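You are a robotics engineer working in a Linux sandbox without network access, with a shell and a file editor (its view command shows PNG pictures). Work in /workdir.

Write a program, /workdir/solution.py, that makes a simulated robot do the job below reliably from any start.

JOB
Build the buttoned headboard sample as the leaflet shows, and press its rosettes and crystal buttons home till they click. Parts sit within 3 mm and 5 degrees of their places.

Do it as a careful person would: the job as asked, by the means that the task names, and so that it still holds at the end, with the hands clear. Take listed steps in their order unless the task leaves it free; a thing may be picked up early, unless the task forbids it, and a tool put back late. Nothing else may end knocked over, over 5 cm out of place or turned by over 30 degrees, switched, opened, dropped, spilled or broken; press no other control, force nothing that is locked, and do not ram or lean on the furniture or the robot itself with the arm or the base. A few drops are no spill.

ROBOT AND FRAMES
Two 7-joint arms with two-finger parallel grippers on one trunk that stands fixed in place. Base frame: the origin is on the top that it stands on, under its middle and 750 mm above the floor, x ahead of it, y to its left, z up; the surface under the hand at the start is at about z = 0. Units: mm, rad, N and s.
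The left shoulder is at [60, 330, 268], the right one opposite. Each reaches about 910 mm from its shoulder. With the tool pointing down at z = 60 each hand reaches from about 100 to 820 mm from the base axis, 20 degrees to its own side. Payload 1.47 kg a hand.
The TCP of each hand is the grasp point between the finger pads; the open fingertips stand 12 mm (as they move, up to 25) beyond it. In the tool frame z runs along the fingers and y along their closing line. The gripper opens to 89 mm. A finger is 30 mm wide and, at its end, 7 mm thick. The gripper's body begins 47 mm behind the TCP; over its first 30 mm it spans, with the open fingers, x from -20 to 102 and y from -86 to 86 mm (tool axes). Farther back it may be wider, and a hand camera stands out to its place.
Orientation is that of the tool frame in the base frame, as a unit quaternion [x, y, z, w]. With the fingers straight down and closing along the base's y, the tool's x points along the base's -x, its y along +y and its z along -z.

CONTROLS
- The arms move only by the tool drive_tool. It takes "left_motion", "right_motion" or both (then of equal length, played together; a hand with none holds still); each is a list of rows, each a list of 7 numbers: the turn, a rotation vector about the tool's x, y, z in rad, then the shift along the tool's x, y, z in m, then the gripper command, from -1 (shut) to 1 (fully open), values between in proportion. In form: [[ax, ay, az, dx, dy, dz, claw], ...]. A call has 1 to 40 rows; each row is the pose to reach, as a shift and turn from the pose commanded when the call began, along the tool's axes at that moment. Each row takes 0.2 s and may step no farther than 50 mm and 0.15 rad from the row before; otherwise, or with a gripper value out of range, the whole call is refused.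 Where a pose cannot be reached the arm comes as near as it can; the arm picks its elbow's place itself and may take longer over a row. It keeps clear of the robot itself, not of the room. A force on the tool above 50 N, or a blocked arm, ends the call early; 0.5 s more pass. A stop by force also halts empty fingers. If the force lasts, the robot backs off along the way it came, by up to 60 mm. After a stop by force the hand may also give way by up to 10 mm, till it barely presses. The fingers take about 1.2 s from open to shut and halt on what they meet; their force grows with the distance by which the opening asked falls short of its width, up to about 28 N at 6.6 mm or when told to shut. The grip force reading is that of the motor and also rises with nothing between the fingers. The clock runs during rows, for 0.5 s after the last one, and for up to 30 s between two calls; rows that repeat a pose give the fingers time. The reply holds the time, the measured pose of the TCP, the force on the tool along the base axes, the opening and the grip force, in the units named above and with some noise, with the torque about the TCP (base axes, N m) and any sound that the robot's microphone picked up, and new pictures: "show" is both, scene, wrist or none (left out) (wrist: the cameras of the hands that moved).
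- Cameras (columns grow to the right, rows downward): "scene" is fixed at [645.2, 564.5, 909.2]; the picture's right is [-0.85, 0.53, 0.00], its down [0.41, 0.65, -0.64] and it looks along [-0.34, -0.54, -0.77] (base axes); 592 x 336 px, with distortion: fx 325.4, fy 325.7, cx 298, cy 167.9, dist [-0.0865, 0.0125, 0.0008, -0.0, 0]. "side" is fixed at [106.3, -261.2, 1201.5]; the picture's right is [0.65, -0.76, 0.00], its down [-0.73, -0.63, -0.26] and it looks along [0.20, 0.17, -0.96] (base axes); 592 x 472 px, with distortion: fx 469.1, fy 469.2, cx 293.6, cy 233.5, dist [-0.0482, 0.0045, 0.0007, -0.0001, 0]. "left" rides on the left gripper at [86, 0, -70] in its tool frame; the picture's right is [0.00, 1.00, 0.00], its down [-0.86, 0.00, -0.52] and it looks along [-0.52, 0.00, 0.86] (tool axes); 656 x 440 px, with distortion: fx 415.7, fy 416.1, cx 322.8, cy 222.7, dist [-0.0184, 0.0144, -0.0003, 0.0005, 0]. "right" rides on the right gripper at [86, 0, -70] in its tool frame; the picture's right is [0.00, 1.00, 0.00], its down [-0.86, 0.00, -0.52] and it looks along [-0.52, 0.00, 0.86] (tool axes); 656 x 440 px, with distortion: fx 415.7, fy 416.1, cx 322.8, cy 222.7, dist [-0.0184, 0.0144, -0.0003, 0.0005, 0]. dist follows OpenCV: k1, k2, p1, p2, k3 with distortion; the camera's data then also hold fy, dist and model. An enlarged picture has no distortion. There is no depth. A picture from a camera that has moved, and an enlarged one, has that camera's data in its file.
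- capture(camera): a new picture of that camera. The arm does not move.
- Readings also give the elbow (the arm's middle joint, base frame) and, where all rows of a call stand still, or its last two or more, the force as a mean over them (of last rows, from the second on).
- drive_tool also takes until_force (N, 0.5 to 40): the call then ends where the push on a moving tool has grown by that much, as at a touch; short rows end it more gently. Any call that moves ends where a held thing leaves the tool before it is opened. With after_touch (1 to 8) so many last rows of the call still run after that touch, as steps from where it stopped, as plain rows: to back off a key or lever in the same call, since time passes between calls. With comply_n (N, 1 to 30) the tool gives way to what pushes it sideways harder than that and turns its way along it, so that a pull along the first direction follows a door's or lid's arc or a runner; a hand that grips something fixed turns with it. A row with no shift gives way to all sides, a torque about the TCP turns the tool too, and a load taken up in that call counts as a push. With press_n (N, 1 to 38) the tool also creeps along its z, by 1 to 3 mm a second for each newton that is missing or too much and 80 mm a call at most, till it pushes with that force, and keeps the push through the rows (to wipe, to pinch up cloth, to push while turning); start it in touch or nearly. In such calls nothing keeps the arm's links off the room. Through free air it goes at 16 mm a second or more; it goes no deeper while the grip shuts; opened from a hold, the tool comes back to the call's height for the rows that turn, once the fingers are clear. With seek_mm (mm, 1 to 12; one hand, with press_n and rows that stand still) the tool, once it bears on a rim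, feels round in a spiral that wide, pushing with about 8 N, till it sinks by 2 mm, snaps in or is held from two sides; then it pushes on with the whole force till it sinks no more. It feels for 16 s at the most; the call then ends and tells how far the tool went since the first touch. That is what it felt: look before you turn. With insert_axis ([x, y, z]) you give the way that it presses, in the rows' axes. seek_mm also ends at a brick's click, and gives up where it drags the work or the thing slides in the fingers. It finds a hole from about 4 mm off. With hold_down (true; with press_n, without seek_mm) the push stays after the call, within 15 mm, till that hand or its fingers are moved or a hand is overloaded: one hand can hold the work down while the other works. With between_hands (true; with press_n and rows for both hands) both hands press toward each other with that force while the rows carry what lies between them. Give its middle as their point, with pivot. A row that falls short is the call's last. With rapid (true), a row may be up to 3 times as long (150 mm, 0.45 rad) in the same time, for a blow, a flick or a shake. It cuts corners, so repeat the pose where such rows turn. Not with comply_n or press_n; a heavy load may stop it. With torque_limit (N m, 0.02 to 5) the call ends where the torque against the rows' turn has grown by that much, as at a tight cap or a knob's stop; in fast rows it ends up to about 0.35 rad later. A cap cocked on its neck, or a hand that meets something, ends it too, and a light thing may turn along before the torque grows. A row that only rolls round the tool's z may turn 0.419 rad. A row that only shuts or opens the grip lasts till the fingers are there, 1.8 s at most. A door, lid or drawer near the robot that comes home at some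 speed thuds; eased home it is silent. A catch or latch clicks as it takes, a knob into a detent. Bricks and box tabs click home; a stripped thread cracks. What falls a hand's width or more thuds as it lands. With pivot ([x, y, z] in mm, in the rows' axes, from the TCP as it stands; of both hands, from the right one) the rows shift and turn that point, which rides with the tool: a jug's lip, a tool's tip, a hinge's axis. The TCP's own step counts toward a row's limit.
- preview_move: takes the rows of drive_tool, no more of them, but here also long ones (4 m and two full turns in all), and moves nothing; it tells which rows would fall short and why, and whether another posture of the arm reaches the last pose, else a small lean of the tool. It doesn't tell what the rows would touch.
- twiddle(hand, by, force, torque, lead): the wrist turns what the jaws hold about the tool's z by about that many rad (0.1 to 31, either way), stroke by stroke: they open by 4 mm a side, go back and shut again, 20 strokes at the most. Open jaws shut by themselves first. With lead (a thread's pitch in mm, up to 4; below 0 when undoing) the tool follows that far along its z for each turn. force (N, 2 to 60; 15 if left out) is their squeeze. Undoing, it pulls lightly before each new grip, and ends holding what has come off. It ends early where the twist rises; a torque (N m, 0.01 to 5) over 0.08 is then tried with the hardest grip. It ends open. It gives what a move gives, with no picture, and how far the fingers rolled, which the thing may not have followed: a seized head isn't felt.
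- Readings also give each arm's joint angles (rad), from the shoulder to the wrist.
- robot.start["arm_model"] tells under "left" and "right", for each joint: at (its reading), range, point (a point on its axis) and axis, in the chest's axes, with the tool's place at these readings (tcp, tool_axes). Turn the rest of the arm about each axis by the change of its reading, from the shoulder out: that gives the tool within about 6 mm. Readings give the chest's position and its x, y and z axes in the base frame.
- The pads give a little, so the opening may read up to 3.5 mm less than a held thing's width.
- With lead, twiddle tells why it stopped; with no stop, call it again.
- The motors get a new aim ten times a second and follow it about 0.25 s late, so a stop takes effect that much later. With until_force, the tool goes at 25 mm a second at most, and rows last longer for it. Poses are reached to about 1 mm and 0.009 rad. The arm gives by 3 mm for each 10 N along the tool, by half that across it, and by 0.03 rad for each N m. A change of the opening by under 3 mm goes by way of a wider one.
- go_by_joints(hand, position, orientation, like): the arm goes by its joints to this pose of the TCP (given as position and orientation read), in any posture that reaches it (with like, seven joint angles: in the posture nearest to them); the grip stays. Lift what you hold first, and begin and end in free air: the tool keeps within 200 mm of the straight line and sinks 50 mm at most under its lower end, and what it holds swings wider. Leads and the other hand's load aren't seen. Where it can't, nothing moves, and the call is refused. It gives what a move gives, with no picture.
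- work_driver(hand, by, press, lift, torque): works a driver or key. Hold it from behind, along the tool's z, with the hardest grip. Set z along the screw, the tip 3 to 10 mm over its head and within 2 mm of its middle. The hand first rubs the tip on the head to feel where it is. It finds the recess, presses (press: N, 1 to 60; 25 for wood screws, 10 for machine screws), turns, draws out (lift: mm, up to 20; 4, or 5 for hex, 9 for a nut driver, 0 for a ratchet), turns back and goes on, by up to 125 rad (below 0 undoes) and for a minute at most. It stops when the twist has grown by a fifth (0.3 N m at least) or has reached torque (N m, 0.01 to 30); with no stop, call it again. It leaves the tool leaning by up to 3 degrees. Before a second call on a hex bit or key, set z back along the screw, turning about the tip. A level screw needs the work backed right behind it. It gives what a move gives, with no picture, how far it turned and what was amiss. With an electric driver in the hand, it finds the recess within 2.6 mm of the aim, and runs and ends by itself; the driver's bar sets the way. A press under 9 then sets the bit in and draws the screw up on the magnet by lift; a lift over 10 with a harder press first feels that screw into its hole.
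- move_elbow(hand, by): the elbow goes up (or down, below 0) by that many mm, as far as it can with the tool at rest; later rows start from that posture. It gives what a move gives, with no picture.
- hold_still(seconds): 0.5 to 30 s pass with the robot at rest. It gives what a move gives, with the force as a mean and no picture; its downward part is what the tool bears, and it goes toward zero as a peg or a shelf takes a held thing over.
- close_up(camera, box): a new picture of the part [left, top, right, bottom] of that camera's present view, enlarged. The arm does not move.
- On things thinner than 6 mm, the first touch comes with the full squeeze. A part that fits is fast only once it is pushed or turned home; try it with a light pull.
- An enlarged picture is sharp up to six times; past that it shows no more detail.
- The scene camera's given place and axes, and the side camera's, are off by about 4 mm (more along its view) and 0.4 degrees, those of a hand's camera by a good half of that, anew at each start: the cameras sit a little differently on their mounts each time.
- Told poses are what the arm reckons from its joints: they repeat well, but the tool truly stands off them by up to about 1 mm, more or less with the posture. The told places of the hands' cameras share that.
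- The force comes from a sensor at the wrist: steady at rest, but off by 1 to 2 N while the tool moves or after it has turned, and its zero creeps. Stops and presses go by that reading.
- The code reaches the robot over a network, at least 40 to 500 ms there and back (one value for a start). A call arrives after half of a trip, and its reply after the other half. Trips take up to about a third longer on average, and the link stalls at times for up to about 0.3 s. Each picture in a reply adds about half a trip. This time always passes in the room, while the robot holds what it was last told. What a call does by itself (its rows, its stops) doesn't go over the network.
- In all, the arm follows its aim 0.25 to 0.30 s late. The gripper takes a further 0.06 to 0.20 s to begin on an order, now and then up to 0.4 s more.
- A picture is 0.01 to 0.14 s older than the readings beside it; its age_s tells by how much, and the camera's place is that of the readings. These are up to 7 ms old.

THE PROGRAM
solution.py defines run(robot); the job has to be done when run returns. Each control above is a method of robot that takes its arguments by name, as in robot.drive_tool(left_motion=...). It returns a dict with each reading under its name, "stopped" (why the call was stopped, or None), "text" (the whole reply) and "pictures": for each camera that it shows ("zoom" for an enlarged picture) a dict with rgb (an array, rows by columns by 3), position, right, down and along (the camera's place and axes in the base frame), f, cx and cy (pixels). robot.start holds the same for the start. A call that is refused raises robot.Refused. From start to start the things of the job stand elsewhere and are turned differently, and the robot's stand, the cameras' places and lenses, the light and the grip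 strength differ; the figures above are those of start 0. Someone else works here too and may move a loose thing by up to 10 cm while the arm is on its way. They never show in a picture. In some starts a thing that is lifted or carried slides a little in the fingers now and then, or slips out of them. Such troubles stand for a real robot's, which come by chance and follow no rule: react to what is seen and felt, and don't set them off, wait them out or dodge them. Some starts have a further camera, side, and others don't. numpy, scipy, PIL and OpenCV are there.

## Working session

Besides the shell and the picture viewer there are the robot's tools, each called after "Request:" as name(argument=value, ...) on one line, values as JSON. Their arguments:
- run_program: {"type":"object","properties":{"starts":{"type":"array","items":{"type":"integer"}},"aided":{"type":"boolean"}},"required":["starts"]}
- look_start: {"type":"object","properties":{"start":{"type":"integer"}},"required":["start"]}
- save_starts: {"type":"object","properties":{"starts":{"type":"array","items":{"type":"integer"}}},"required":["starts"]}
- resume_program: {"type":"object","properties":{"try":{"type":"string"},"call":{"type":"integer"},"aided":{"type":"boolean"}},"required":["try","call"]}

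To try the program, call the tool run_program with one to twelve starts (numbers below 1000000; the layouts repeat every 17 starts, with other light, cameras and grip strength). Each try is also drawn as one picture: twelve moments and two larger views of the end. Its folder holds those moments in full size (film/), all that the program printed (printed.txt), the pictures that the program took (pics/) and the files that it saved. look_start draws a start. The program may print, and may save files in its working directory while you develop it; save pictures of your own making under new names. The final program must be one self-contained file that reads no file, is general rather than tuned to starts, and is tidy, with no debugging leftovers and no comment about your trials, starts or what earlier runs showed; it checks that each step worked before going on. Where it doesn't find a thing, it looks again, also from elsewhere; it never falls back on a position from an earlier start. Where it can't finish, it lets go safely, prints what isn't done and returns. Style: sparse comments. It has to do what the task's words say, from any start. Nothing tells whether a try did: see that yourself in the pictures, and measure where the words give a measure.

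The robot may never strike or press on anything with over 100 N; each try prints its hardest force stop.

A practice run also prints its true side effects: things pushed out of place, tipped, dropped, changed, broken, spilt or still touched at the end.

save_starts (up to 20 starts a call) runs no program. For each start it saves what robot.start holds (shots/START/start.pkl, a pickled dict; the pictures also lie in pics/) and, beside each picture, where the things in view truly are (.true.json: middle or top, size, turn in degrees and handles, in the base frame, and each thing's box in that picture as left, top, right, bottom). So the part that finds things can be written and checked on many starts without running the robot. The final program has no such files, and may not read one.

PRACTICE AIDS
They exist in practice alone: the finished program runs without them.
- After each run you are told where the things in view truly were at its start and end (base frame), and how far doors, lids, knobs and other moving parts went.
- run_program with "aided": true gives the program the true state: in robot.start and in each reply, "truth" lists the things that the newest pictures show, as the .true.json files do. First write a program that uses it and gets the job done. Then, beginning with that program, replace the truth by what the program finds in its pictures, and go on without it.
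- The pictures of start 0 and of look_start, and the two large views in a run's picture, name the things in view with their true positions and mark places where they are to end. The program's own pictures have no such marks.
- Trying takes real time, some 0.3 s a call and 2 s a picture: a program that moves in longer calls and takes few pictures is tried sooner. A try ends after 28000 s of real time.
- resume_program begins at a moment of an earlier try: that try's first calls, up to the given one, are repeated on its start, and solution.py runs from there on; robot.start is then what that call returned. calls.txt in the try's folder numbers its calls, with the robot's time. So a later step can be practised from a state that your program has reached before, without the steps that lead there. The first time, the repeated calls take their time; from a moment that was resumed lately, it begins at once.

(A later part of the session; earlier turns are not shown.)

```bash
cd /workdir; ls; ls dev dev/src; wc -l dev/src/*.py; ls runs | tail -20
```

```text
dev
pics
runs
shots
solution.py
start0
dev:
a.png
a.txt
b.png
b.txt
base.py
brief.sh
build.sh
cam.py
collect.py
cover.py
cover2.py
data.py
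debug.py
drops.py
e.sh
ed.py
found0.pkl
found1.pkl
found2.pkl
found3.pkl
found4.pkl
found5.pkl
found6.pkl
found7.pkl
found8.pkl
geo.py
geo2.py
geo3.py
he0.npy
head.py
kin.py
kin0.py
lg.py
m.png
m2.png
m_button0.png
m_button4.png
m_rosette0.png
mont.py
res28_0.pkl
res28_7.pkl
res35.pkl
res_button0.pkl
res_long.pkl
res_rosette0.pkl
scenes0.png
scenes1.png
shapefit.py
sol.py
src
src_018
summ.py
t1.py
t10.py
t11.py
t12.py
t13.py
t14.py
t15.py
t16.py
t17.py
t18.py
t19.py
t2.py
t20.py
t21.py
t22.py
t23.py
t24.py
t25.py
t26.py
t27.py
t28.py
t29.py
t3.py
t30.py
t31.py
t32.py
t33.py
t34.py
t35.py
t4.py
t5.py
t6.py
t7.py
t8.py
t9.py
x_drop.py
x_flip.py
x_near.py
x_rail.py
x_seek.py
x_slip.py

dev/src:
a_geometry.py
b_parts.py
c_hand_shape.py
d_view.py
e_fit.py
f_find.py
g_arm.py
h_plan.py
i_hand.py
j_job.py
   123 dev/src/a_geometry.py
   119 dev/src/b_parts.py
    63 dev/src/c_hand_shape.py
    69 dev/src/d_view.py
   200 dev/src/e_fit.py
   260 dev/src/f_find.py
    69 dev/src/g_arm.py
   248 dev/src/h_plan.py
   185 dev/src/i_hand.py
   688 dev/src/j_job.py
  2024 total
022_start4
022_start8
023_start10
023_start12
023_start2
023_start29
023_start3
023_start4
024_start21
024_start24
024_start25
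024_start28
024_start29
024_start3
025_start17
025_start22
025_start30
025_start31
025_start32
025_start33
```

```bash
cd /workdir; cat dev/src/j_job.py
```

```text
# ---------------------------------------------------------------- the job

SPIRAL = [np.sqrt(k) * np.array([np.cos(2.4 * k - 2.4), np.sin(2.4 * k - 2.4)]) for k in range(1, 13)]


class Stuck(Exception):
    """The job can't go on."""


class Job:
    def __init__(self, robot):
        self.robot, self.sounds = robot, []
        self.hands = [Hand(robot, name, self.sounds) for name in ('left', 'right')]
        self.board = self.holder = self.leaflet = self.lost = None
        self.loose, self.seated, self.barred = [], {}, []

    # ------------------------------------------------------------ what is where

    @property
    def room(self):
        """What stands round the work, with the walls behind the leaflet and beside the table."""
        back = self.leaflet.T[0, 3] + 190 if self.leaflet else 680
        side = min(-700, self.board.T[1, 3] - 850) if self.board else -700
        walls = [Part('wall', flat(back, 0)), Part('wall', flat(0, side, 0, -PI / 2))]
        return ROBOT + walls + [part for part in (self.leaflet, self.holder) if part]

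    @property
    def work(self):
        """The board with all that is on it."""
        if not self.board:
            return []
        dowels = [Part('dowel', self.board.T @ flat(x, y)) for x, y in DOWELS]
        return [self.board] + dowels + [Part(part.kind, self.board.T @ part.T) for part in self.seated.values()]

    @property
    def missing(self):
        kinds = [seat.kind for seat in SEATS if seat not in self.seated]
        for part in self.loose + [hand.load for hand in self.hands if hand.load]:
            kinds.remove(part.kind)
        return kinds

    def spare(self, kind):
        return [part for part in self.loose if part.kind == kind]

    def free_seats(self, kind):
        return [seat for seat in SEATS if seat.kind == kind and seat not in self.seated]

    def things(self, without=None):
        return [part for part in self.room + self.work + self.loose if part is not without and part.kind != 'wall']

    def obstacles(self, without=None):
        return Obstacles([part for part in self.room + self.work + self.loose if part is not without])

    def surroundings(self, hand):
        """All that this arm must keep clear of, apart from the robot itself."""
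        held = [other.held for other in self.hands if other.load and other is not hand]
        return Obstacles(self.room[len(ROBOT):] + self.work + self.loose + held)

    def travel(self, hand, T, posture):
        """Brings the hand to T, with the other one out of the way."""
        for other in self.hands:
            if other is not hand:
                self.park(other)
        if not hand.travel(self.surroundings(hand), T, posture):
            raise Setback('no free way')

    def park(self, hand):
        if not hand.parked:
            self.rise(hand)
            T = hand.station(95 if hand.side > 0 else 40, 425, 130, 330)
            hand.parked = hand.travel(self.surroundings(hand), T, hand.arm.best_posture(T)[0])

    def rise(self, hand):
        if hand.T[2, 3] < TRAVEL_HEIGHT - 10 or COLUMNS.hand_gap(hand.T, 44) < 10:
            hand.move(*way_out(hand.T)[1:], until_force=15)

    # ------------------------------------------------------------ looking round

    def survey(self, low, high, skip=()):
        """Pictures that together show the table between the corners, from two sides where they can."""
        spots = lattice(zip((*low, 25), (*high, 25)), 20)
        reach = np.min([np.linalg.norm(spots[:, :2] - hand.arm.shoulder[:2], axis=1) for hand in self.hands], 0)
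        spots = spots[(reach < 790) & (reach > 75) & (np.linalg.norm(spots[:, :2], axis=1) > 60)]
        obstacles, stops, shows = self.obstacles(), [], []
        for hand in self.hands:
            for _, T, posture in hand.lookouts:
                if obstacles.hand_gap(T, 0) > 15 and not any(np.allclose(T, view.tool, atol=5) for view in skip):
                    stops.append((hand, T, posture))
                    shows.append(in_sight(T @ MOUNT, spots))
        shows, chosen = np.array(shows, float), []
        for turn in range(60):
            count = shows[chosen].sum(0)
            gain = shows @ np.select([count == 0, count == 1, count == 2], [1.0, 0.3, 0.05], 0)
            if gain.max() > min(18, len(spots) / 12):
                chosen.append(gain.argmax())
            elif chosen and turn < 40:
                chosen.pop(0)
        views = []
        for hand, T, posture in (stops[i] for i in sorted(chosen)):
            try:
                if not hand.load:
                    hand.open_to(2)
                self.travel(hand, T, posture)
                views.append(hand.look())
            except Setback:
                continue
        trace('survey', len(views))  #dbg
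        return views

    def looks_round(self, hands, place, height):
        """Pictures of a place from this high, each from a side that is as new as can be."""
        obstacles, options, yaws = self.obstacles(), [], []
        for hand, yaw, back, more in product(hands, np.arange(12) * PI / 6, (30, 80, 130), (0, 70)):
            T = pose((*place[:2] - back * np.array([np.cos(yaw), np.sin(yaw)]), height + more), downward(yaw))
            posture, strain = hand.arm.best_posture(T)
            if strain < 1.5 and obstacles.hand_gap(T, 89) > 25 and unblocked(T @ MOUNT, place[None])[0]:
                options.append((back / 300 + more / 150 + strain / 3, hand, yaw, T, posture))
        while options:
            options.sort(key=lambda o: min([abs(wrap(o[2] - yaw)) for yaw in yaws], default=0) - o[0] - 0.3 * o[1].parked)
            _, hand, yaw, T, posture = options.pop()
            try:
                self.travel(hand, T, posture)
            except Setback:
                continue
            yaws.append(yaw)
            if not hand.load:
                hand.open_to(FULL_OPENING)
            yield hand.look()

    def calibrate(self, hand):
        """Finds how the hand's camera truly sits, from three looks at the board's holes."""
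        marks = np.array([(x, y, BOARD_TOP) for x, y in SOCKETS + DOWELS])
        views, seen = [], []
        for view in islice(self.looks_round([hand], self.board.middle, 190), 8):
            board = Part('board', fit([view], [self.board], (9, 9, 0, 0, 0, 0.04))[0] @ self.board.T)
            D, share, _ = fit([view], [board], (3, 3, 5, 0.01, 0.01, 0.01))
            views.append(view)
            if share > 0.55:
                uv = view.pix(apply(D @ board.T, marks))
                shown = sample(view.clear, uv)[:, 0] > 0.99
                seen.append((view, marks[shown], uv[shown]))
                if len(seen) == 3:
                    break
        if len(seen) < 2:
            raise Setback("the board can't be made out from near")

        def errors(x):
            hand.offset[:] = twist(x[:6])
            T = self.board.T @ flat(x[6], x[7], 0, x[8])
            return np.concatenate([(view.pix(apply(T, P)) - uv).ravel() for view, P, uv in seen] + [x[:3] / 10, x[3:6] / 0.02])

        x = least_squares(errors, np.zeros(9), x_scale=[1, 1, 1, 0.003, 0.003, 0.003, 1, 1, 0.01]).x
        hand.offset[:] = twist(x[:6])
        trace('calibrated', hand.name, x[:3], x[3:6] * 1000, np.sqrt((errors(x) ** 2).mean()))  #dbg
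        self.board.T = self.board.T @ flat(x[6], x[7], 0, x[8])
        return views

    def table(self):
        if not self.board:
            return (-40, -720), (800, 900)
        return (-40, self.board.T[1, 3] - 640), (self.leaflet.T[0, 3] + 150, self.board.T[1, 3] + 640)

    def take_stock(self, views, low, high):
        """Adds the missing parts that the pictures show."""
        for family in (('pink pad', 'teal pad'), ('stile', 'rail'), ('rosette',), ('button',)):
            wanted = [kind for kind in self.missing if kind in family]
            for part in find(views, wanted, self.things(), low, high) if wanted else ():
                if part.score > 0.3 and part.kind in self.missing:
                    in_holder = self.holder and Obstacles([self.holder]).gap(apply(part.T, [(0, 0, 12)])) < 0
                    self.loose.append(Part(part.kind, raised(part.T, 6 if in_holder else 0)))
                (0.27 < part.score < 0.45) and trace('  found', part.kind, part.middle, round(part.score, 2), part.score > 0.3)  #dbg

    def first_look(self):
        views = []
        for _ in range(2):
            views += self.survey((200, -300), (620, 480), views)
            boards = find(views, ['board'], ROBOT, (0, -700), (800, 900))
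            if boards and boards[0].score > 0.35:
                break
        else:
            raise Setback("the board isn't to be seen")
        self.board = boards[0]
        self.leaflet = find_leaflet(views, self.board)
        for hand in self.hands[::-1]:
            views += self.calibrate(hand)
        views += self.survey(*self.table())
        self.holder = next((part for part in find(views, ['holder'], self.things(), *self.table()) if part.score > 0.3), None)
        trace('board', self.board.T[:3, 3], yaw_of(self.board.T), 'leaflet', self.leaflet.T[:3, 3], 'holder', self.holder and self.holder.middle)  #dbg
        self.take_stock(views, *self.table())
        tried = []
        for kind in self.missing:
            self.follow_up(kind, views, *self.table(), tried)

    def study(self, guess):
        """Finds from several near looks how a part lies, whichever way that is; None if there is no such part."""
        small = guess.kind in ROUND
        views = list(islice(self.looks_round(self.hands, guess.middle, guess.middle[2] + (130 if small else 190)), 4))
        if len(views) < 2:
            return None
        if small:
            nearer = suspects(views, guess.kind, self.things(), guess.middle[:2] - 60, guess.middle[:2] + 60)
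            guess = next((other for other in nearer if apart(other.T, guess.T) < 28), guess)
        part, around = (any_round_pose if small else any_long_pose)(views, guess, self.things()), self.obstacles()
        borne = part.lowest < 4 or around.gap(apply(part.T, part.shape.cloud)) < 8
        trace('study', guess.kind, guess.middle, '%.2f ->' % guess.score, part.middle, 'lean %.2f low %.1f score %.2f' % (part.lean, part.lowest, part.score), borne, len(views))  #dbg
        if part.score < 0.38 or part.lowest < -5 or not borne or around.gap(part.middle[None]) < 1:
            return None
        part.studied = True
        return part.moved(part.middle, least_turn(part.T[:3, 2], (0, 0, 1))) if part.lean < 0.07 else part

    def follow_up(self, kind, views, low, high, tried, hunches=()):
        """Takes a near look at the likeliest places that the pictures show; gives the part, if one lies there."""
        def new(guess):
            return all(other.kind != kind or apart(guess.T, other.T) > 20 for other in tried)

        likely = [guess for guess in suspects(views, kind, self.things(), low, high) if guess.score > 0.3 and new(guess)]
        trace('suspects', kind, [(guess.middle, round(float(guess.score), 2)) for guess in likely[:4]])  #dbg
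        for guess in filter(new, [*likely[:3], *hunches]):
            tried.append(guess)
            part = self.study(guess)
            if part:
                self.loose.append(part)
                return part

    def search(self, kind, lost=None):
        """Looks for a part round the place where it was lost and then all over the table."""
        areas, views, tried = [self.table()] * (1 if self.spare(kind) else 2), [], []
        if lost:
            reach, (low, high) = 190 + SHAPES[kind].size[0] / 2, self.table()
            areas.insert(0, (np.maximum(low, lost.middle[:2] - reach), np.minimum(high, lost.middle[:2] + reach)))
        for low, high in areas:
            known = len(self.loose)
            views += self.survey(low, high, views)
            self.check_board(views)
            part = self.follow_up(kind, views, low, high, tried, [lowered(lost, self.obstacles())] if lost else [])
            if part:
                return self.adopt(part)
            self.take_stock(views, low, high)
            if any(part.kind == kind for part in self.loose[known:]):
                return
        if not self.spare(kind):
            raise Stuck(f'no further {kind} is to be found')

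    def adopt(self, part):
        """A part that has fallen into a seat only needs pressing."""
        local = Part(part.kind, inv(self.board.T) @ part.T)
        for seat in self.free_seats(part.kind):
            askew = part.kind not in ROUND and abs(np.sin(yaw_of(local.T) - yaw_of(seat.T))) > 0.04
            if apart(local.T, seat.T) < 3 and local.T[2, 3] < seat.T[2, 3] + 12 and local.lean < 0.2 and not askew:
                home = Part(seat.kind, seat.T)
                if self.press(None, home):
                    self.loose.remove(part)
                    self.seated[seat] = home

    # ------------------------------------------------------------ taking a part

    def choose(self, kind):
        """The next part to take and its seat: fallen ones first, and by way of the table if they can't go there directly."""
        spare = self.spare(kind)
        fallen = [part for part in spare if part.studied]
        for parts in filter(None, (fallen, [part for part in spare if part not in fallen])):
            plan, seat = self.pair_up(parts, self.free_seats(kind))
            aside = self.aside(parts) if not plan or plan.cost > 7 else None
            if aside and (not plan or aside.cost + 5 < plan.cost):
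                return aside, None
            if plan:
                return plan, seat
        if self.barred:
            self.barred.clear()
            return self.choose(kind)
        near = Obstacles(spare)
        blockers = [other for other in self.loose if other.kind != kind and near.gap(apply(other.T, other.shape.cloud)) < 25]
        return self.aside(blockers), None

    def aside(self, parts):
        """A plan to lay one of the parts on a free spot."""
        for part in parts:
            obstacles = self.obstacles(part)
            plans = [best_plan([hand], part, obstacles, obstacles, self.rests(hand, part.kind, obstacles), self.barred)
                     for hand in self.hands]
            if any(plans):
                return min(filter(None, plans), key=lambda plan: plan.cost)

    def pair_up(self, parts, seats):
        """Shares the seats out among the parts by reach, and plans for the pair that is easiest now."""
        efforts = np.array([[min(hand.effort(part.middle) + hand.effort(place) for hand in self.hands)
                             + np.linalg.norm(part.middle - place) / 1000
                             for place in (apply(self.board.T, seat.middle) for seat in seats)] for part in parts])
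        shared = sorted(zip(*linear_sum_assignment(efforts)), key=lambda pair: efforts[pair])
        plans = []
        for i, j in shared + [(i, efforts[i].argmin()) for i, j in shared if j != efforts[i].argmin()]:
< truncated lines 292-404 >
            if taker.reaches(T @ STAND_OFF, T) and not taker.move(T @ STAND_OFF, T, step=5, until_force=5):
                taker.open_to(0)
                trace('taken', taker.opening, taker.force, giver.force)  #dbg
                if abs(taker.opening - plan.width + 1) < 3:
                    taker.load, taker.width, giver.load = Part(part.kind, centred(part.kind, inv(taker.T) @ part.T)), plan.width, None
                    giver.open_to(giver.width + 26)
                    giver.move(giver.T @ STAND_OFF, until_force=8)
                    return
            taker.open_to(plan.opening)
            taker.move(T @ STAND_OFF)

    def sweep(self, kind):
        """Pushes a part that lies hemmed in to where the fingers have room for it."""
        for part in self.spare(kind):
            found = best_sweep(self.hands, part, self.obstacles(part))
            if found:
                break
        else:
            raise Stuck(f'no hand gets at a {kind}')
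        hand, start, way, posture = found
        trace('sweep', hand.name, part.middle, start[:3, 3], way)  #dbg
        hand.open_to(0)
        self.travel(hand, way_out(start)[3], posture)
        hand.move(way_out(start)[2], until_force=5)
        hand.settle(way_out(start)[2], 1.0)
        if not hand.move(start, step=2.5, until_force=3):
            hand.move(pose(way) @ start, step=5, until_force=3)
        trace('swept', hand.T[:3, 3], hand.stopped)  #dbg
        self.loose.remove(part)
        self.lost = part.moved(part.middle + (hand.T - start)[:3, 3] * (1, 1, 0))

    # ------------------------------------------------------------ seating a part

    def track(self, view, hiding=(), strictness=1.0):
        """The board's pose as this picture has it, or None."""
        work, frame = self.work, pose(view.tool[:3, 3] * (1, 1, 0))
        D, share, count = fit([view], work, (4, 4, 2, 0.008, 0.008, 0.015), work + self.loose + list(hiding), frame)
        T = D @ self.board.T
        trace('track', T[:3, 3] - self.board.T[:3, 3], turn_between(self.board.T, T) * 1000, 'share %.2f n %d' % (share, count))  #dbg
        if share > strictness * (0.62 if self.free_seats('pink pad') else 0.48):
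            self.board.T = flat(*T[:2, 3], 0, yaw_of(T))
            return T

    def check_board(self, views):
        """Finds the work anew if the pictures show that it has been moved."""
        spots = apply(self.board.T, lattice(((-200, 200), (-230, 230), (20, 20)), 30))
        views = sorted((view for view in views if in_sight(view.T, spots).mean() > 0.3), key=lambda view: -in_sight(view.T, spots).sum())

        def fitted(T, views, count, span):
            parts = [Part(part.kind, T @ inv(self.board.T) @ part.T) for part in self.work if count or part.kind != 'dowel']
            D, share, _ = fit(views, parts if count else parts[:9], span, parts)
            return Part('board', D @ T, share)

        if not views:
            return False
        best = fitted(self.board.T, views[:2], True, (6, 6, 0, 0, 0, 0.03))
        if best.score < 0.5:
            starts = product(range(-90, 91, 45), range(-90, 91, 45), (-0.25, 0, 0.25))
            rough = [fitted(self.board.T @ flat(x, y, 0, turn), views[:1], False, (24, 24, 0, 0, 0, 0.13)) for x, y, turn in starts]
            rough.sort(key=lambda board: -board.score)
            best = max((fitted(board.T, views[:2], True, (6, 6, 0, 0, 0, 0.03)) for board in rough[:4]), key=lambda board: board.score)
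        trace('board again', best.T[:3, 3] - self.board.T[:3, 3], 'share %.2f' % best.score)  #dbg
        if best.score > 0.5:
            self.board.T = best.T
        return best.score > 0.5

    def find_board(self, hand):
        """Looks at the work from high above."""
        self.rise(hand)
        views, obstacles = [], self.obstacles()
        stops = [stop for stop in hand.lookouts if obstacles.hand_gap(stop[1], 0) > 15]
        spots = apply(self.board.T, lattice(((-200, 200), (-230, 230), (20, 20)), 30))
        for _, T, _ in sorted(stops, key=lambda stop: -in_sight(stop[1] @ MOUNT, spots).sum())[:30]:
            posture, strain = hand.arm.best_posture(T, like=hand.joints)
            if len(views) < 2 and strain < 3 and hand.travel(self.surroundings(hand), T, posture):
                views.append(hand.look())
        self.check_board(views)

    def carry(self, hand, goals, around, height):
        """Brings the load this high over the easiest of the goals, anew if it has swung; gives that goal and a picture."""
        for _ in range(3):
            grip = hand.load.T
            _, goal, posture = put_choice(hand.arm, hand.joints, around, grip, hand.width, goals(grip, hand.width))
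            if goal is None:
                break
            self.travel(hand, way_out(goal @ inv(grip))[3], posture)
            if hand.move(raised(goal @ inv(grip), height), until_force=8, step=5):
                raise Setback(f'the {hand.load.kind} met something on its way')
            view = hand.look()
            seen = in_fingers(view, hand.load)
            trace('in hand', hand.load.kind, seen is not None and (Part(hand.load.kind, seen).middle - hand.load.middle, Rotation.from_matrix(seen[:3, :3] @ grip[:3, :3].T).as_rotvec() * 1000))  #dbg
            hand.load.T = grip if seen is None else seen
            if np.linalg.norm(turn_between(grip, hand.load.T)) < 0.1:
                return goal, view
            self.rise(hand)
        raise Setback(f"the {hand.load.kind} can't be put there as it is held")

    def set_down(self, hand):
        """Lays the load on a free spot of the table, or failing that on what is under the hand."""
        kind, obstacles = hand.load.kind, self.obstacles()
        over_table = [stop[1:] for stop in hand.lookouts if abs(stop[1][1, 3] - self.board.T[1, 3]) < 400]
        for _ in range(2):
            try:
                self.carry(hand, self.rests(hand, kind, obstacles), obstacles, 30)
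                break
            except Setback:
                if not hand.load:
                    raise
                self.rise(hand)
                hand.travel(self.surroundings(hand), *min(over_table, key=lambda stop: np.abs(stop[1] - hand.joints).sum()))
        self.lost = hand.held
        trace('set down', kind, self.lost.middle, 'lean %.2f slant %.2f' % (self.lost.lean, slant(hand.T)))  #dbg
        hand.lay_down()

    def aim(self, hand, seat):
        """Brings the load over its seat; gives the board's pose as seen from there, and the goal in the board's axes."""
        for strictness in (1.0, 0.85, 0.7):
            goal, view = self.carry(hand, seat_goals(self.board, seat), Obstacles(self.room + self.loose), ENTRY[seat.kind] + 40)
            local = inv(self.board.T) @ goal
            board = self.track(view, [Part(seat.kind, view.tool @ hand.load.T)], strictness)
            if board is not None:
                return board, local
            self.find_board(hand)
        raise Setback("the board can't be made out from near")

    def put(self, hand, seat):
        kind = seat.kind
        for _ in range(2):
            board, local = self.aim(hand, seat)
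            if self.insert(hand, kind, board @ local @ inv(hand.load.T), board[:3, :2] @ np.sign(seat.T[:2, 3])):
                break
            self.rise(hand)
        else:
            raise Setback(f"the {kind} won't go in")
        hand.release()
        part = Part(kind, local)
        seen = None if kind in ROUND else self.inspect(hand, part)
        if not seen and not self.press(hand, part):
            raise Setback(f"the {kind} isn't home", Part(kind, self.board.T @ local))
        self.seated[seat] = seen or part

    def insert(self, hand, kind, T, outward):
        """Lowers the load toward the tool pose T; where it lands on a flat, it tries the places round about."""
        release = release_height(kind, T, hand.width)
        T = pose(0.6 * outward * (kind in BARS)) @ T
        aim, level, pokes = T, np.inf, []
        hand.move(raised(T, ENTRY[kind] + 6), step=10, until_force=8)
        for _ in range(14):
            hand.settle(raised(aim, min(level, ENTRY[kind] + 1) + 4))
            hand.lower(T[2, 3] + release)
            height = hand.T[2, 3] - T[2, 3]
            trace('insert', kind, 'off', hand.T[:2, 3] - T[:2, 3], 'height %.1f release %.1f' % (height, release), height > release + 2)  #dbg
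            if kind in BARS and height < 7.5:
                return hand.bed(T[2, 3] + release, outward)
            if height < release + 2 and ('pad' not in kind or BOARD_TOP + height < FRAME_TOP - 1):
                return True
            if height < level - 5:
                inside = height < ENTRY[kind] - 5
                spacing = (0.6, 0.6) if inside or 'pad' in kind else (2.2, 1.0) if kind in BARS else (1.4, 1.4)
                middle = pose((*hand.T[:2, 3], T[2, 3]), T[:3, :3]) if np.isfinite(level) else T
                level, pokes = height, [flat(*T[:2, :2] @ (spacing * poke)) @ middle for poke in SPIRAL]
            if not pokes:
                break
            aim = pokes.pop(0)
            hand.move(raised(hand.T, max(level, height) + 5 - height), step=3)
        return False

    def inspect(self, hand, part):
        """Looks how a bar or pad sits; gives it in the board's axes if it is home, else None."""
        view = hand.look()
        board = self.track(view, [Part(part.kind, self.board.T @ part.T)])
        board = self.board.T if board is None else board
        D, share, _ = fit([view], [Part(part.kind, board @ part.T)], (3, 3, 4, 0.04, 0.04, 0.02), self.work)
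        seen = inv(board) @ D @ board @ part.T
        trace('inspect', part.kind, seen[:3, 3] - part.T[:3, 3], turn_between(part.T, seen) * 1000, 'share %.2f' % share, self.sounds)  #dbg
        if share > 0.65 and apart(seen, part.T) < 2.8 and seen[2, 3] < part.T[2, 3] + 1.5 and np.linalg.norm(turn_between(part.T, seen)) < 0.03:
            return Part(part.kind, flat(*seen[:2, 3], part.T[2, 3], yaw_of(seen)))

    def pressing_pose(self, part, yaw, tilt=0.0):
        """The tool's pose when the shut fingertips bear on the part's middle, with it home."""
        top = apply(self.board.T @ part.T, (0, 0, part.shape.size[2]))
        return pose(top, downward(yaw, tilt)) @ pose((-12 * np.sign(tilt), 0, -fingertip(0) - 3.5 * abs(tilt)))

    def come_to_press(self, part):
        """Brings the hand that reaches the part best over it; gives that hand and its yaw and tilt."""
        for hand in self.hands:
            self.rise(hand)
        around, options = Obstacles(self.room + [other for other in self.loose if apart(other.T, self.board.T @ part.T) > 5]), []
        for hand, yaw, tilt in product(self.hands, np.arange(12) * PI / 6, (0, -0.2, 0.2)):
            way = way_out(self.pressing_pose(part, yaw, tilt))
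            posture, strain = hand.arm.best_posture(way[3], way[0])
            if strain < 6:
                cost = strain + 8 * abs(tilt) + hand.effort(way[0][:3, 3]) + cramped(min(around.hand_gap(T, 0) for T in way))
                options.append((cost, hand, yaw, tilt, way, posture))
        for cost, hand, yaw, tilt, way, posture in sorted(options, key=lambda option: option[0])[:4]:
            if np.isfinite(cost):
                hand.open_to(44)
                self.travel(hand, way[3], posture)
                if hand.reaches(*way[2::-1]):
                    hand.move(way[2])
                    self.track(hand.look(), [Part(part.kind, self.board.T @ part.T)])
                    return hand, yaw, tilt
        raise Setback(f'no hand gets at the {part.kind} to press it', Part(part.kind, self.board.T @ part.T))

    def press(self, hand, part):
        """Presses the part with shut fingertips, of this hand if it has room; tells whether it is home."""
        T = self.pressing_pose(part, yaw_of(hand.T) + PI) if hand else None
        if not hand or Obstacles(self.room + self.loose).hand_gap(T, 0) < 5 or not hand.reaches(raised(T, 18), raised(T, -3)):
            hand, yaw, tilt = self.come_to_press(part)
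            T = self.pressing_pose(part, yaw, tilt)
        hand.open_to(0)
        hand.move(raised(T, 22), until_force=8, step=10)
        for force in (10, 18):
            hand.settle(raised(T, 16), 1.0)
            hand.move(raised(T, -8), step=1, until_force=force)
            height = hand.T[2, 3] - T[2, 3]
            trace('press', 'height %.1f' % height, bool(hand.stopped), self.sounds)  #dbg
            hand.move(raised(hand.T, 12), step=5)
            clicked, level = self.sounds[-1:] == ['snap'], -3 < height < (1 if part.kind in ROUND else 2)
            if clicked or level and (force > 10 or part.kind not in ROUND):
                self.sounds.clear()
                return True
        return False

    # ------------------------------------------------------------ the whole job

    def advance(self, kind):
        """Takes the next step toward seating a part of this kind."""
        for hand in self.hands:
            self.rise(hand)
        holding = [hand for hand in self.hands if hand.load]
        if holding:
            self.set_down(holding[0])
        elif self.lost and self.lost.kind in self.missing:
            lost, self.lost = self.lost, None
            self.search(lost.kind, lost)
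        elif not self.spare(kind):
            self.search(kind)
        else:
            plan, seat = self.choose(kind)
            if not plan:
                return self.sweep(kind)
            self.pick(plan)
            if seat:
                self.put(plan.hand, seat)
            elif plan.part.upper_side:
                self.turn_over(plan.hand)

    def fill(self, kind):
        """Seats one more part of this kind."""
        free = len(self.free_seats(kind))
        for _ in range(50):
            try:
                self.advance(kind)
            except (Setback, self.robot.Refused) as setback:
                print(f'{kind}: {setback}')
                trace('SETBACK')  #dbg
                self.lost = getattr(setback, 'lost', None) or self.lost
            if len(self.free_seats(kind)) < free:
                return
        raise Stuck(f"a {kind} can't be seated")

    def withdraw(self):
        """Lets go of what is still held and takes the hands away."""
        for hand in self.hands:
            with suppress(Setback, self.robot.Refused):
                if hand.load:
                    self.set_down(hand)
        for hand in self.hands:
            with suppress(Setback, self.robot.Refused):
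                self.park(hand)


def run(robot):
    job = Job(robot)
    try:
        job.first_look()
        for seat in SEATS:
            job.fill(seat.kind)
    except (Stuck, Setback, robot.Refused) as reason:
        print(f'Stopped: {reason}.')
    job.withdraw()
    left = Counter(seat.kind for seat in SEATS if seat not in job.seated)
    print('Not seated: ' + ', '.join(f'{count} x {kind}' for kind, count in left.items()) if left else 'The headboard is built.')
```

```bash
cd /workdir; sed -n 285,410p dev/src/j_job.py
```

```text
        """Shares the seats out among the parts by reach, and plans for the pair that is easiest now."""
        efforts = np.array([[min(hand.effort(part.middle) + hand.effort(place) for hand in self.hands)
                             + np.linalg.norm(part.middle - place) / 1000
                             for place in (apply(self.board.T, seat.middle) for seat in seats)] for part in parts])
        shared = sorted(zip(*linear_sum_assignment(efforts)), key=lambda pair: efforts[pair])
        plans = []
        for i, j in shared + [(i, efforts[i].argmin()) for i, j in shared if j != efforts[i].argmin()]:
            around = Obstacles(self.room + [other for other in self.loose if other is not parts[i]])
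            plan = best_plan(self.hands, parts[i], self.obstacles(parts[i]), around, seat_goals(self.board, seats[j]), self.barred)
            if plan:
                plans.append((plan.cost + 3 * ((i, j) not in shared), plan, seats[j]))
                if plan.cost < 1.5:
                    break
        return min(plans, key=lambda option: option[0], default=(0, None, None))[1:]

    def rests(self, hand, kind, obstacles):
        """Goals on those spots of the table that are clear of other things and handy for this arm, or better for both."""
        y, (length, width, _) = self.board.T[1, 3], SHAPES[kind].size
        grid = lattice(((200, self.leaflet.T[0, 3]), (y - 480, y + 480), (15, 15)), 25)
        room = obstacles.distances(grid, slice(None)).min(0)
        efforts = np.array([sum(other.effort(p) * (1 if other is hand else 0.05) for other in self.hands) for p in grid])
        spots = []
        for i in np.argsort(efforts - np.minimum(room, 70 + length / 3) / 25):
            if len(spots) < 8 and room[i] > width / 2 + 33 and all(np.linalg.norm(grid[i, :2] - spot) > 70 for spot in spots):
                spots.append(grid[i, :2])
        return rest_goals(self.hands, obstacles, kind, spots)

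    def lose(self, part, why):
        """Forgets where the part is; gives the setback that has it looked for."""
        self.loose.remove(part)
        return Setback(why, part)

    def locate(self, view, part, lengthwise=True):
        """Fits a loose part to a near picture; one that has been studied may be hard to see from here."""
        if part.kind == 'button':
            axes, shifts = axes_near(part.T[:3, 2], 0.55, 0.08), lattice(((-8, 8), (-8, 8), (0, 0)), 0.5)
            seen = follow_button(view, part, axes, shifts, self.things(part))
            fits = seen.score > 0.13 and seen.T[:3, 2] @ part.T[:3, 2] > np.cos(0.2)
        else:
            span = (7 * lengthwise, 7, 0, 0, 0, 0 if part.kind in ROUND else 0.05)
            D, share, _ = fit([view], [part], span, self.things(part), pose(part.middle, rz(yaw_of(part.T))))
            seen = Part(part.kind, D @ part.T, share)
            fits = seen.score > 0.4
        trace('locate', part.kind, seen.middle, 'moved', seen.middle - part.middle, 'score %.2f alike %.2f' % (seen.score, resemblance(view, view.clear, seen, 0.2)), fits)  #dbg
        alike = resemblance(view, view.clear, seen, 0.2) > 0.3
        if fits and alike:
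            part.T = seen.T
        elif not (part.studied and (fits or alike)):
            raise self.lose(part, f"the {part.kind} isn't as it was")

    def over_end(self, hand, part, T):
        """The pose T, moved along a bar till the camera looks straight down on its end; None where there is no room."""
        along = part.T[:3, 0] * np.sign(part.T[:3, 0] @ T[:3, 0])
        end, obstacles = part.middle + along * part.shape.size[0] / 2, self.obstacles()
        for shift in range(0, 150, 10):
            U = pose(shift * along) @ T
            if obstacles.hand_gap(U, round(hand.opening)) < 5:
                return None
            _, down, ahead = apply(inv(U @ MOUNT), end)
            if down > -0.45 * ahead:
                return U if hand.reaches(U) else None

    def pick(self, plan):
        hand, part = plan.hand, plan.part

        def way():
            return way_out(part.T @ inv(plan.grip))

        def approach(*poses, step=5.0):
            if hand.move(*poses, step=step, until_force=5):
                raise self.lose(part, f'the hand met something on its way to the {part.kind}')

        trace('pick', hand.name, part.kind, part.middle, 'cost %.1f' % plan.cost, 'tilt %.2f' % np.arccos(min(1, -way()[0][2, 2])), 'lean %.2f' % part.lean, plan.width, plan.opening, plan.posture)  #dbg
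        self.barred.append((hand, way()[0]))
        self.travel(hand, way()[3], plan.posture)
        hand.open_to(plan.opening)
        self.locate(hand.look(), part)
        if not hand.reaches(*way()[2::-1]):
            raise Setback(f"the arm can't get down to the {part.kind}")
        over_end = self.over_end(hand, part, way()[2]) if part.kind in BARS else None
        if over_end is not None:
            approach(over_end)
            self.locate(hand.look(), part)
        approach(*way()[2:0:-1])
        self.locate(hand.look(), part, part.kind not in BARS)
        hand.settle(way()[1], 1.0)
        approach(way()[0], step=2.5)
        if np.linalg.norm((hand.T - way()[0])[:3, 3]) > 4:
            raise Setback(f"the arm can't get down to the {part.kind}")
        grip = inv(hand.T) @ part.T
        trace('at grasp', (inv(way()[0]) @ hand.T)[:3, 3])  #dbg
        hand.open_to(0)
        if abs(hand.opening - plan.width + 1) > 3:
            hand.open_to(plan.opening)
            raise self.lose(part, f'the fingers missed the {part.kind}')
        self.loose.remove(part)
        self.sounds.clear()
        hand.load, hand.width = Part(part.kind, centred(part.kind, grip)), plan.width
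        if hand.move(way()[1], step=5, until_force=12):
            hand.lay_down()
            raise Setback(f'the {part.kind} caught on something', part)
        self.barred.pop()
        if hand.move(*way()[2:], until_force=12):
            raise Setback(f'the {part.kind} met something on its way')

    def turn_over(self, giver):
        """Passes a bar or pad that lay on its edge or its face to the other hand, which takes it by its top."""
        taker = self.hands[giver is self.hands[0]]
        for offer, posture, plan in meetings(giver, taker, self.obstacles())[:30:5]:
            trace('meeting', giver.name, offer[:3, 3], offer[:3, 2], posture, plan.posture, 'cost %.1f' % plan.cost)  #dbg
            self.park(taker)
            taker.open_to(plan.opening)
            if not (giver.travel(self.surroundings(giver), offer, posture)
                    and taker.travel(self.surroundings(taker), giver.held.T @ inv(plan.grip) @ STAND_OFF, plan.posture)):
                continue
            part = giver.held
            D, share, _ = fit([taker.look()], [part], (4, 5, 3, 0.05, 0.05, 0.08), frame=pose(part.middle, part.T[:3, :3]))
            trace('offered', apply(D, part.middle) - part.middle, turn_between(part.T, D @ part.T) * 1000, 'share %.2f' % share)  #dbg
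            part.T = D @ part.T if share > 0.4 else part.T
            T = part.T @ inv(plan.grip)
            if taker.reaches(T @ STAND_OFF, T) and not taker.move(T @ STAND_OFF, T, step=5, until_force=5):
                taker.open_to(0)
                trace('taken', taker.opening, taker.force, giver.force)  #dbg
                if abs(taker.opening - plan.width + 1) < 3:
                    taker.load, taker.width, giver.load = Part(part.kind, centred(part.kind, inv(taker.T) @ part.T)), plan.width, None
                    giver.open_to(giver.width + 26)
```

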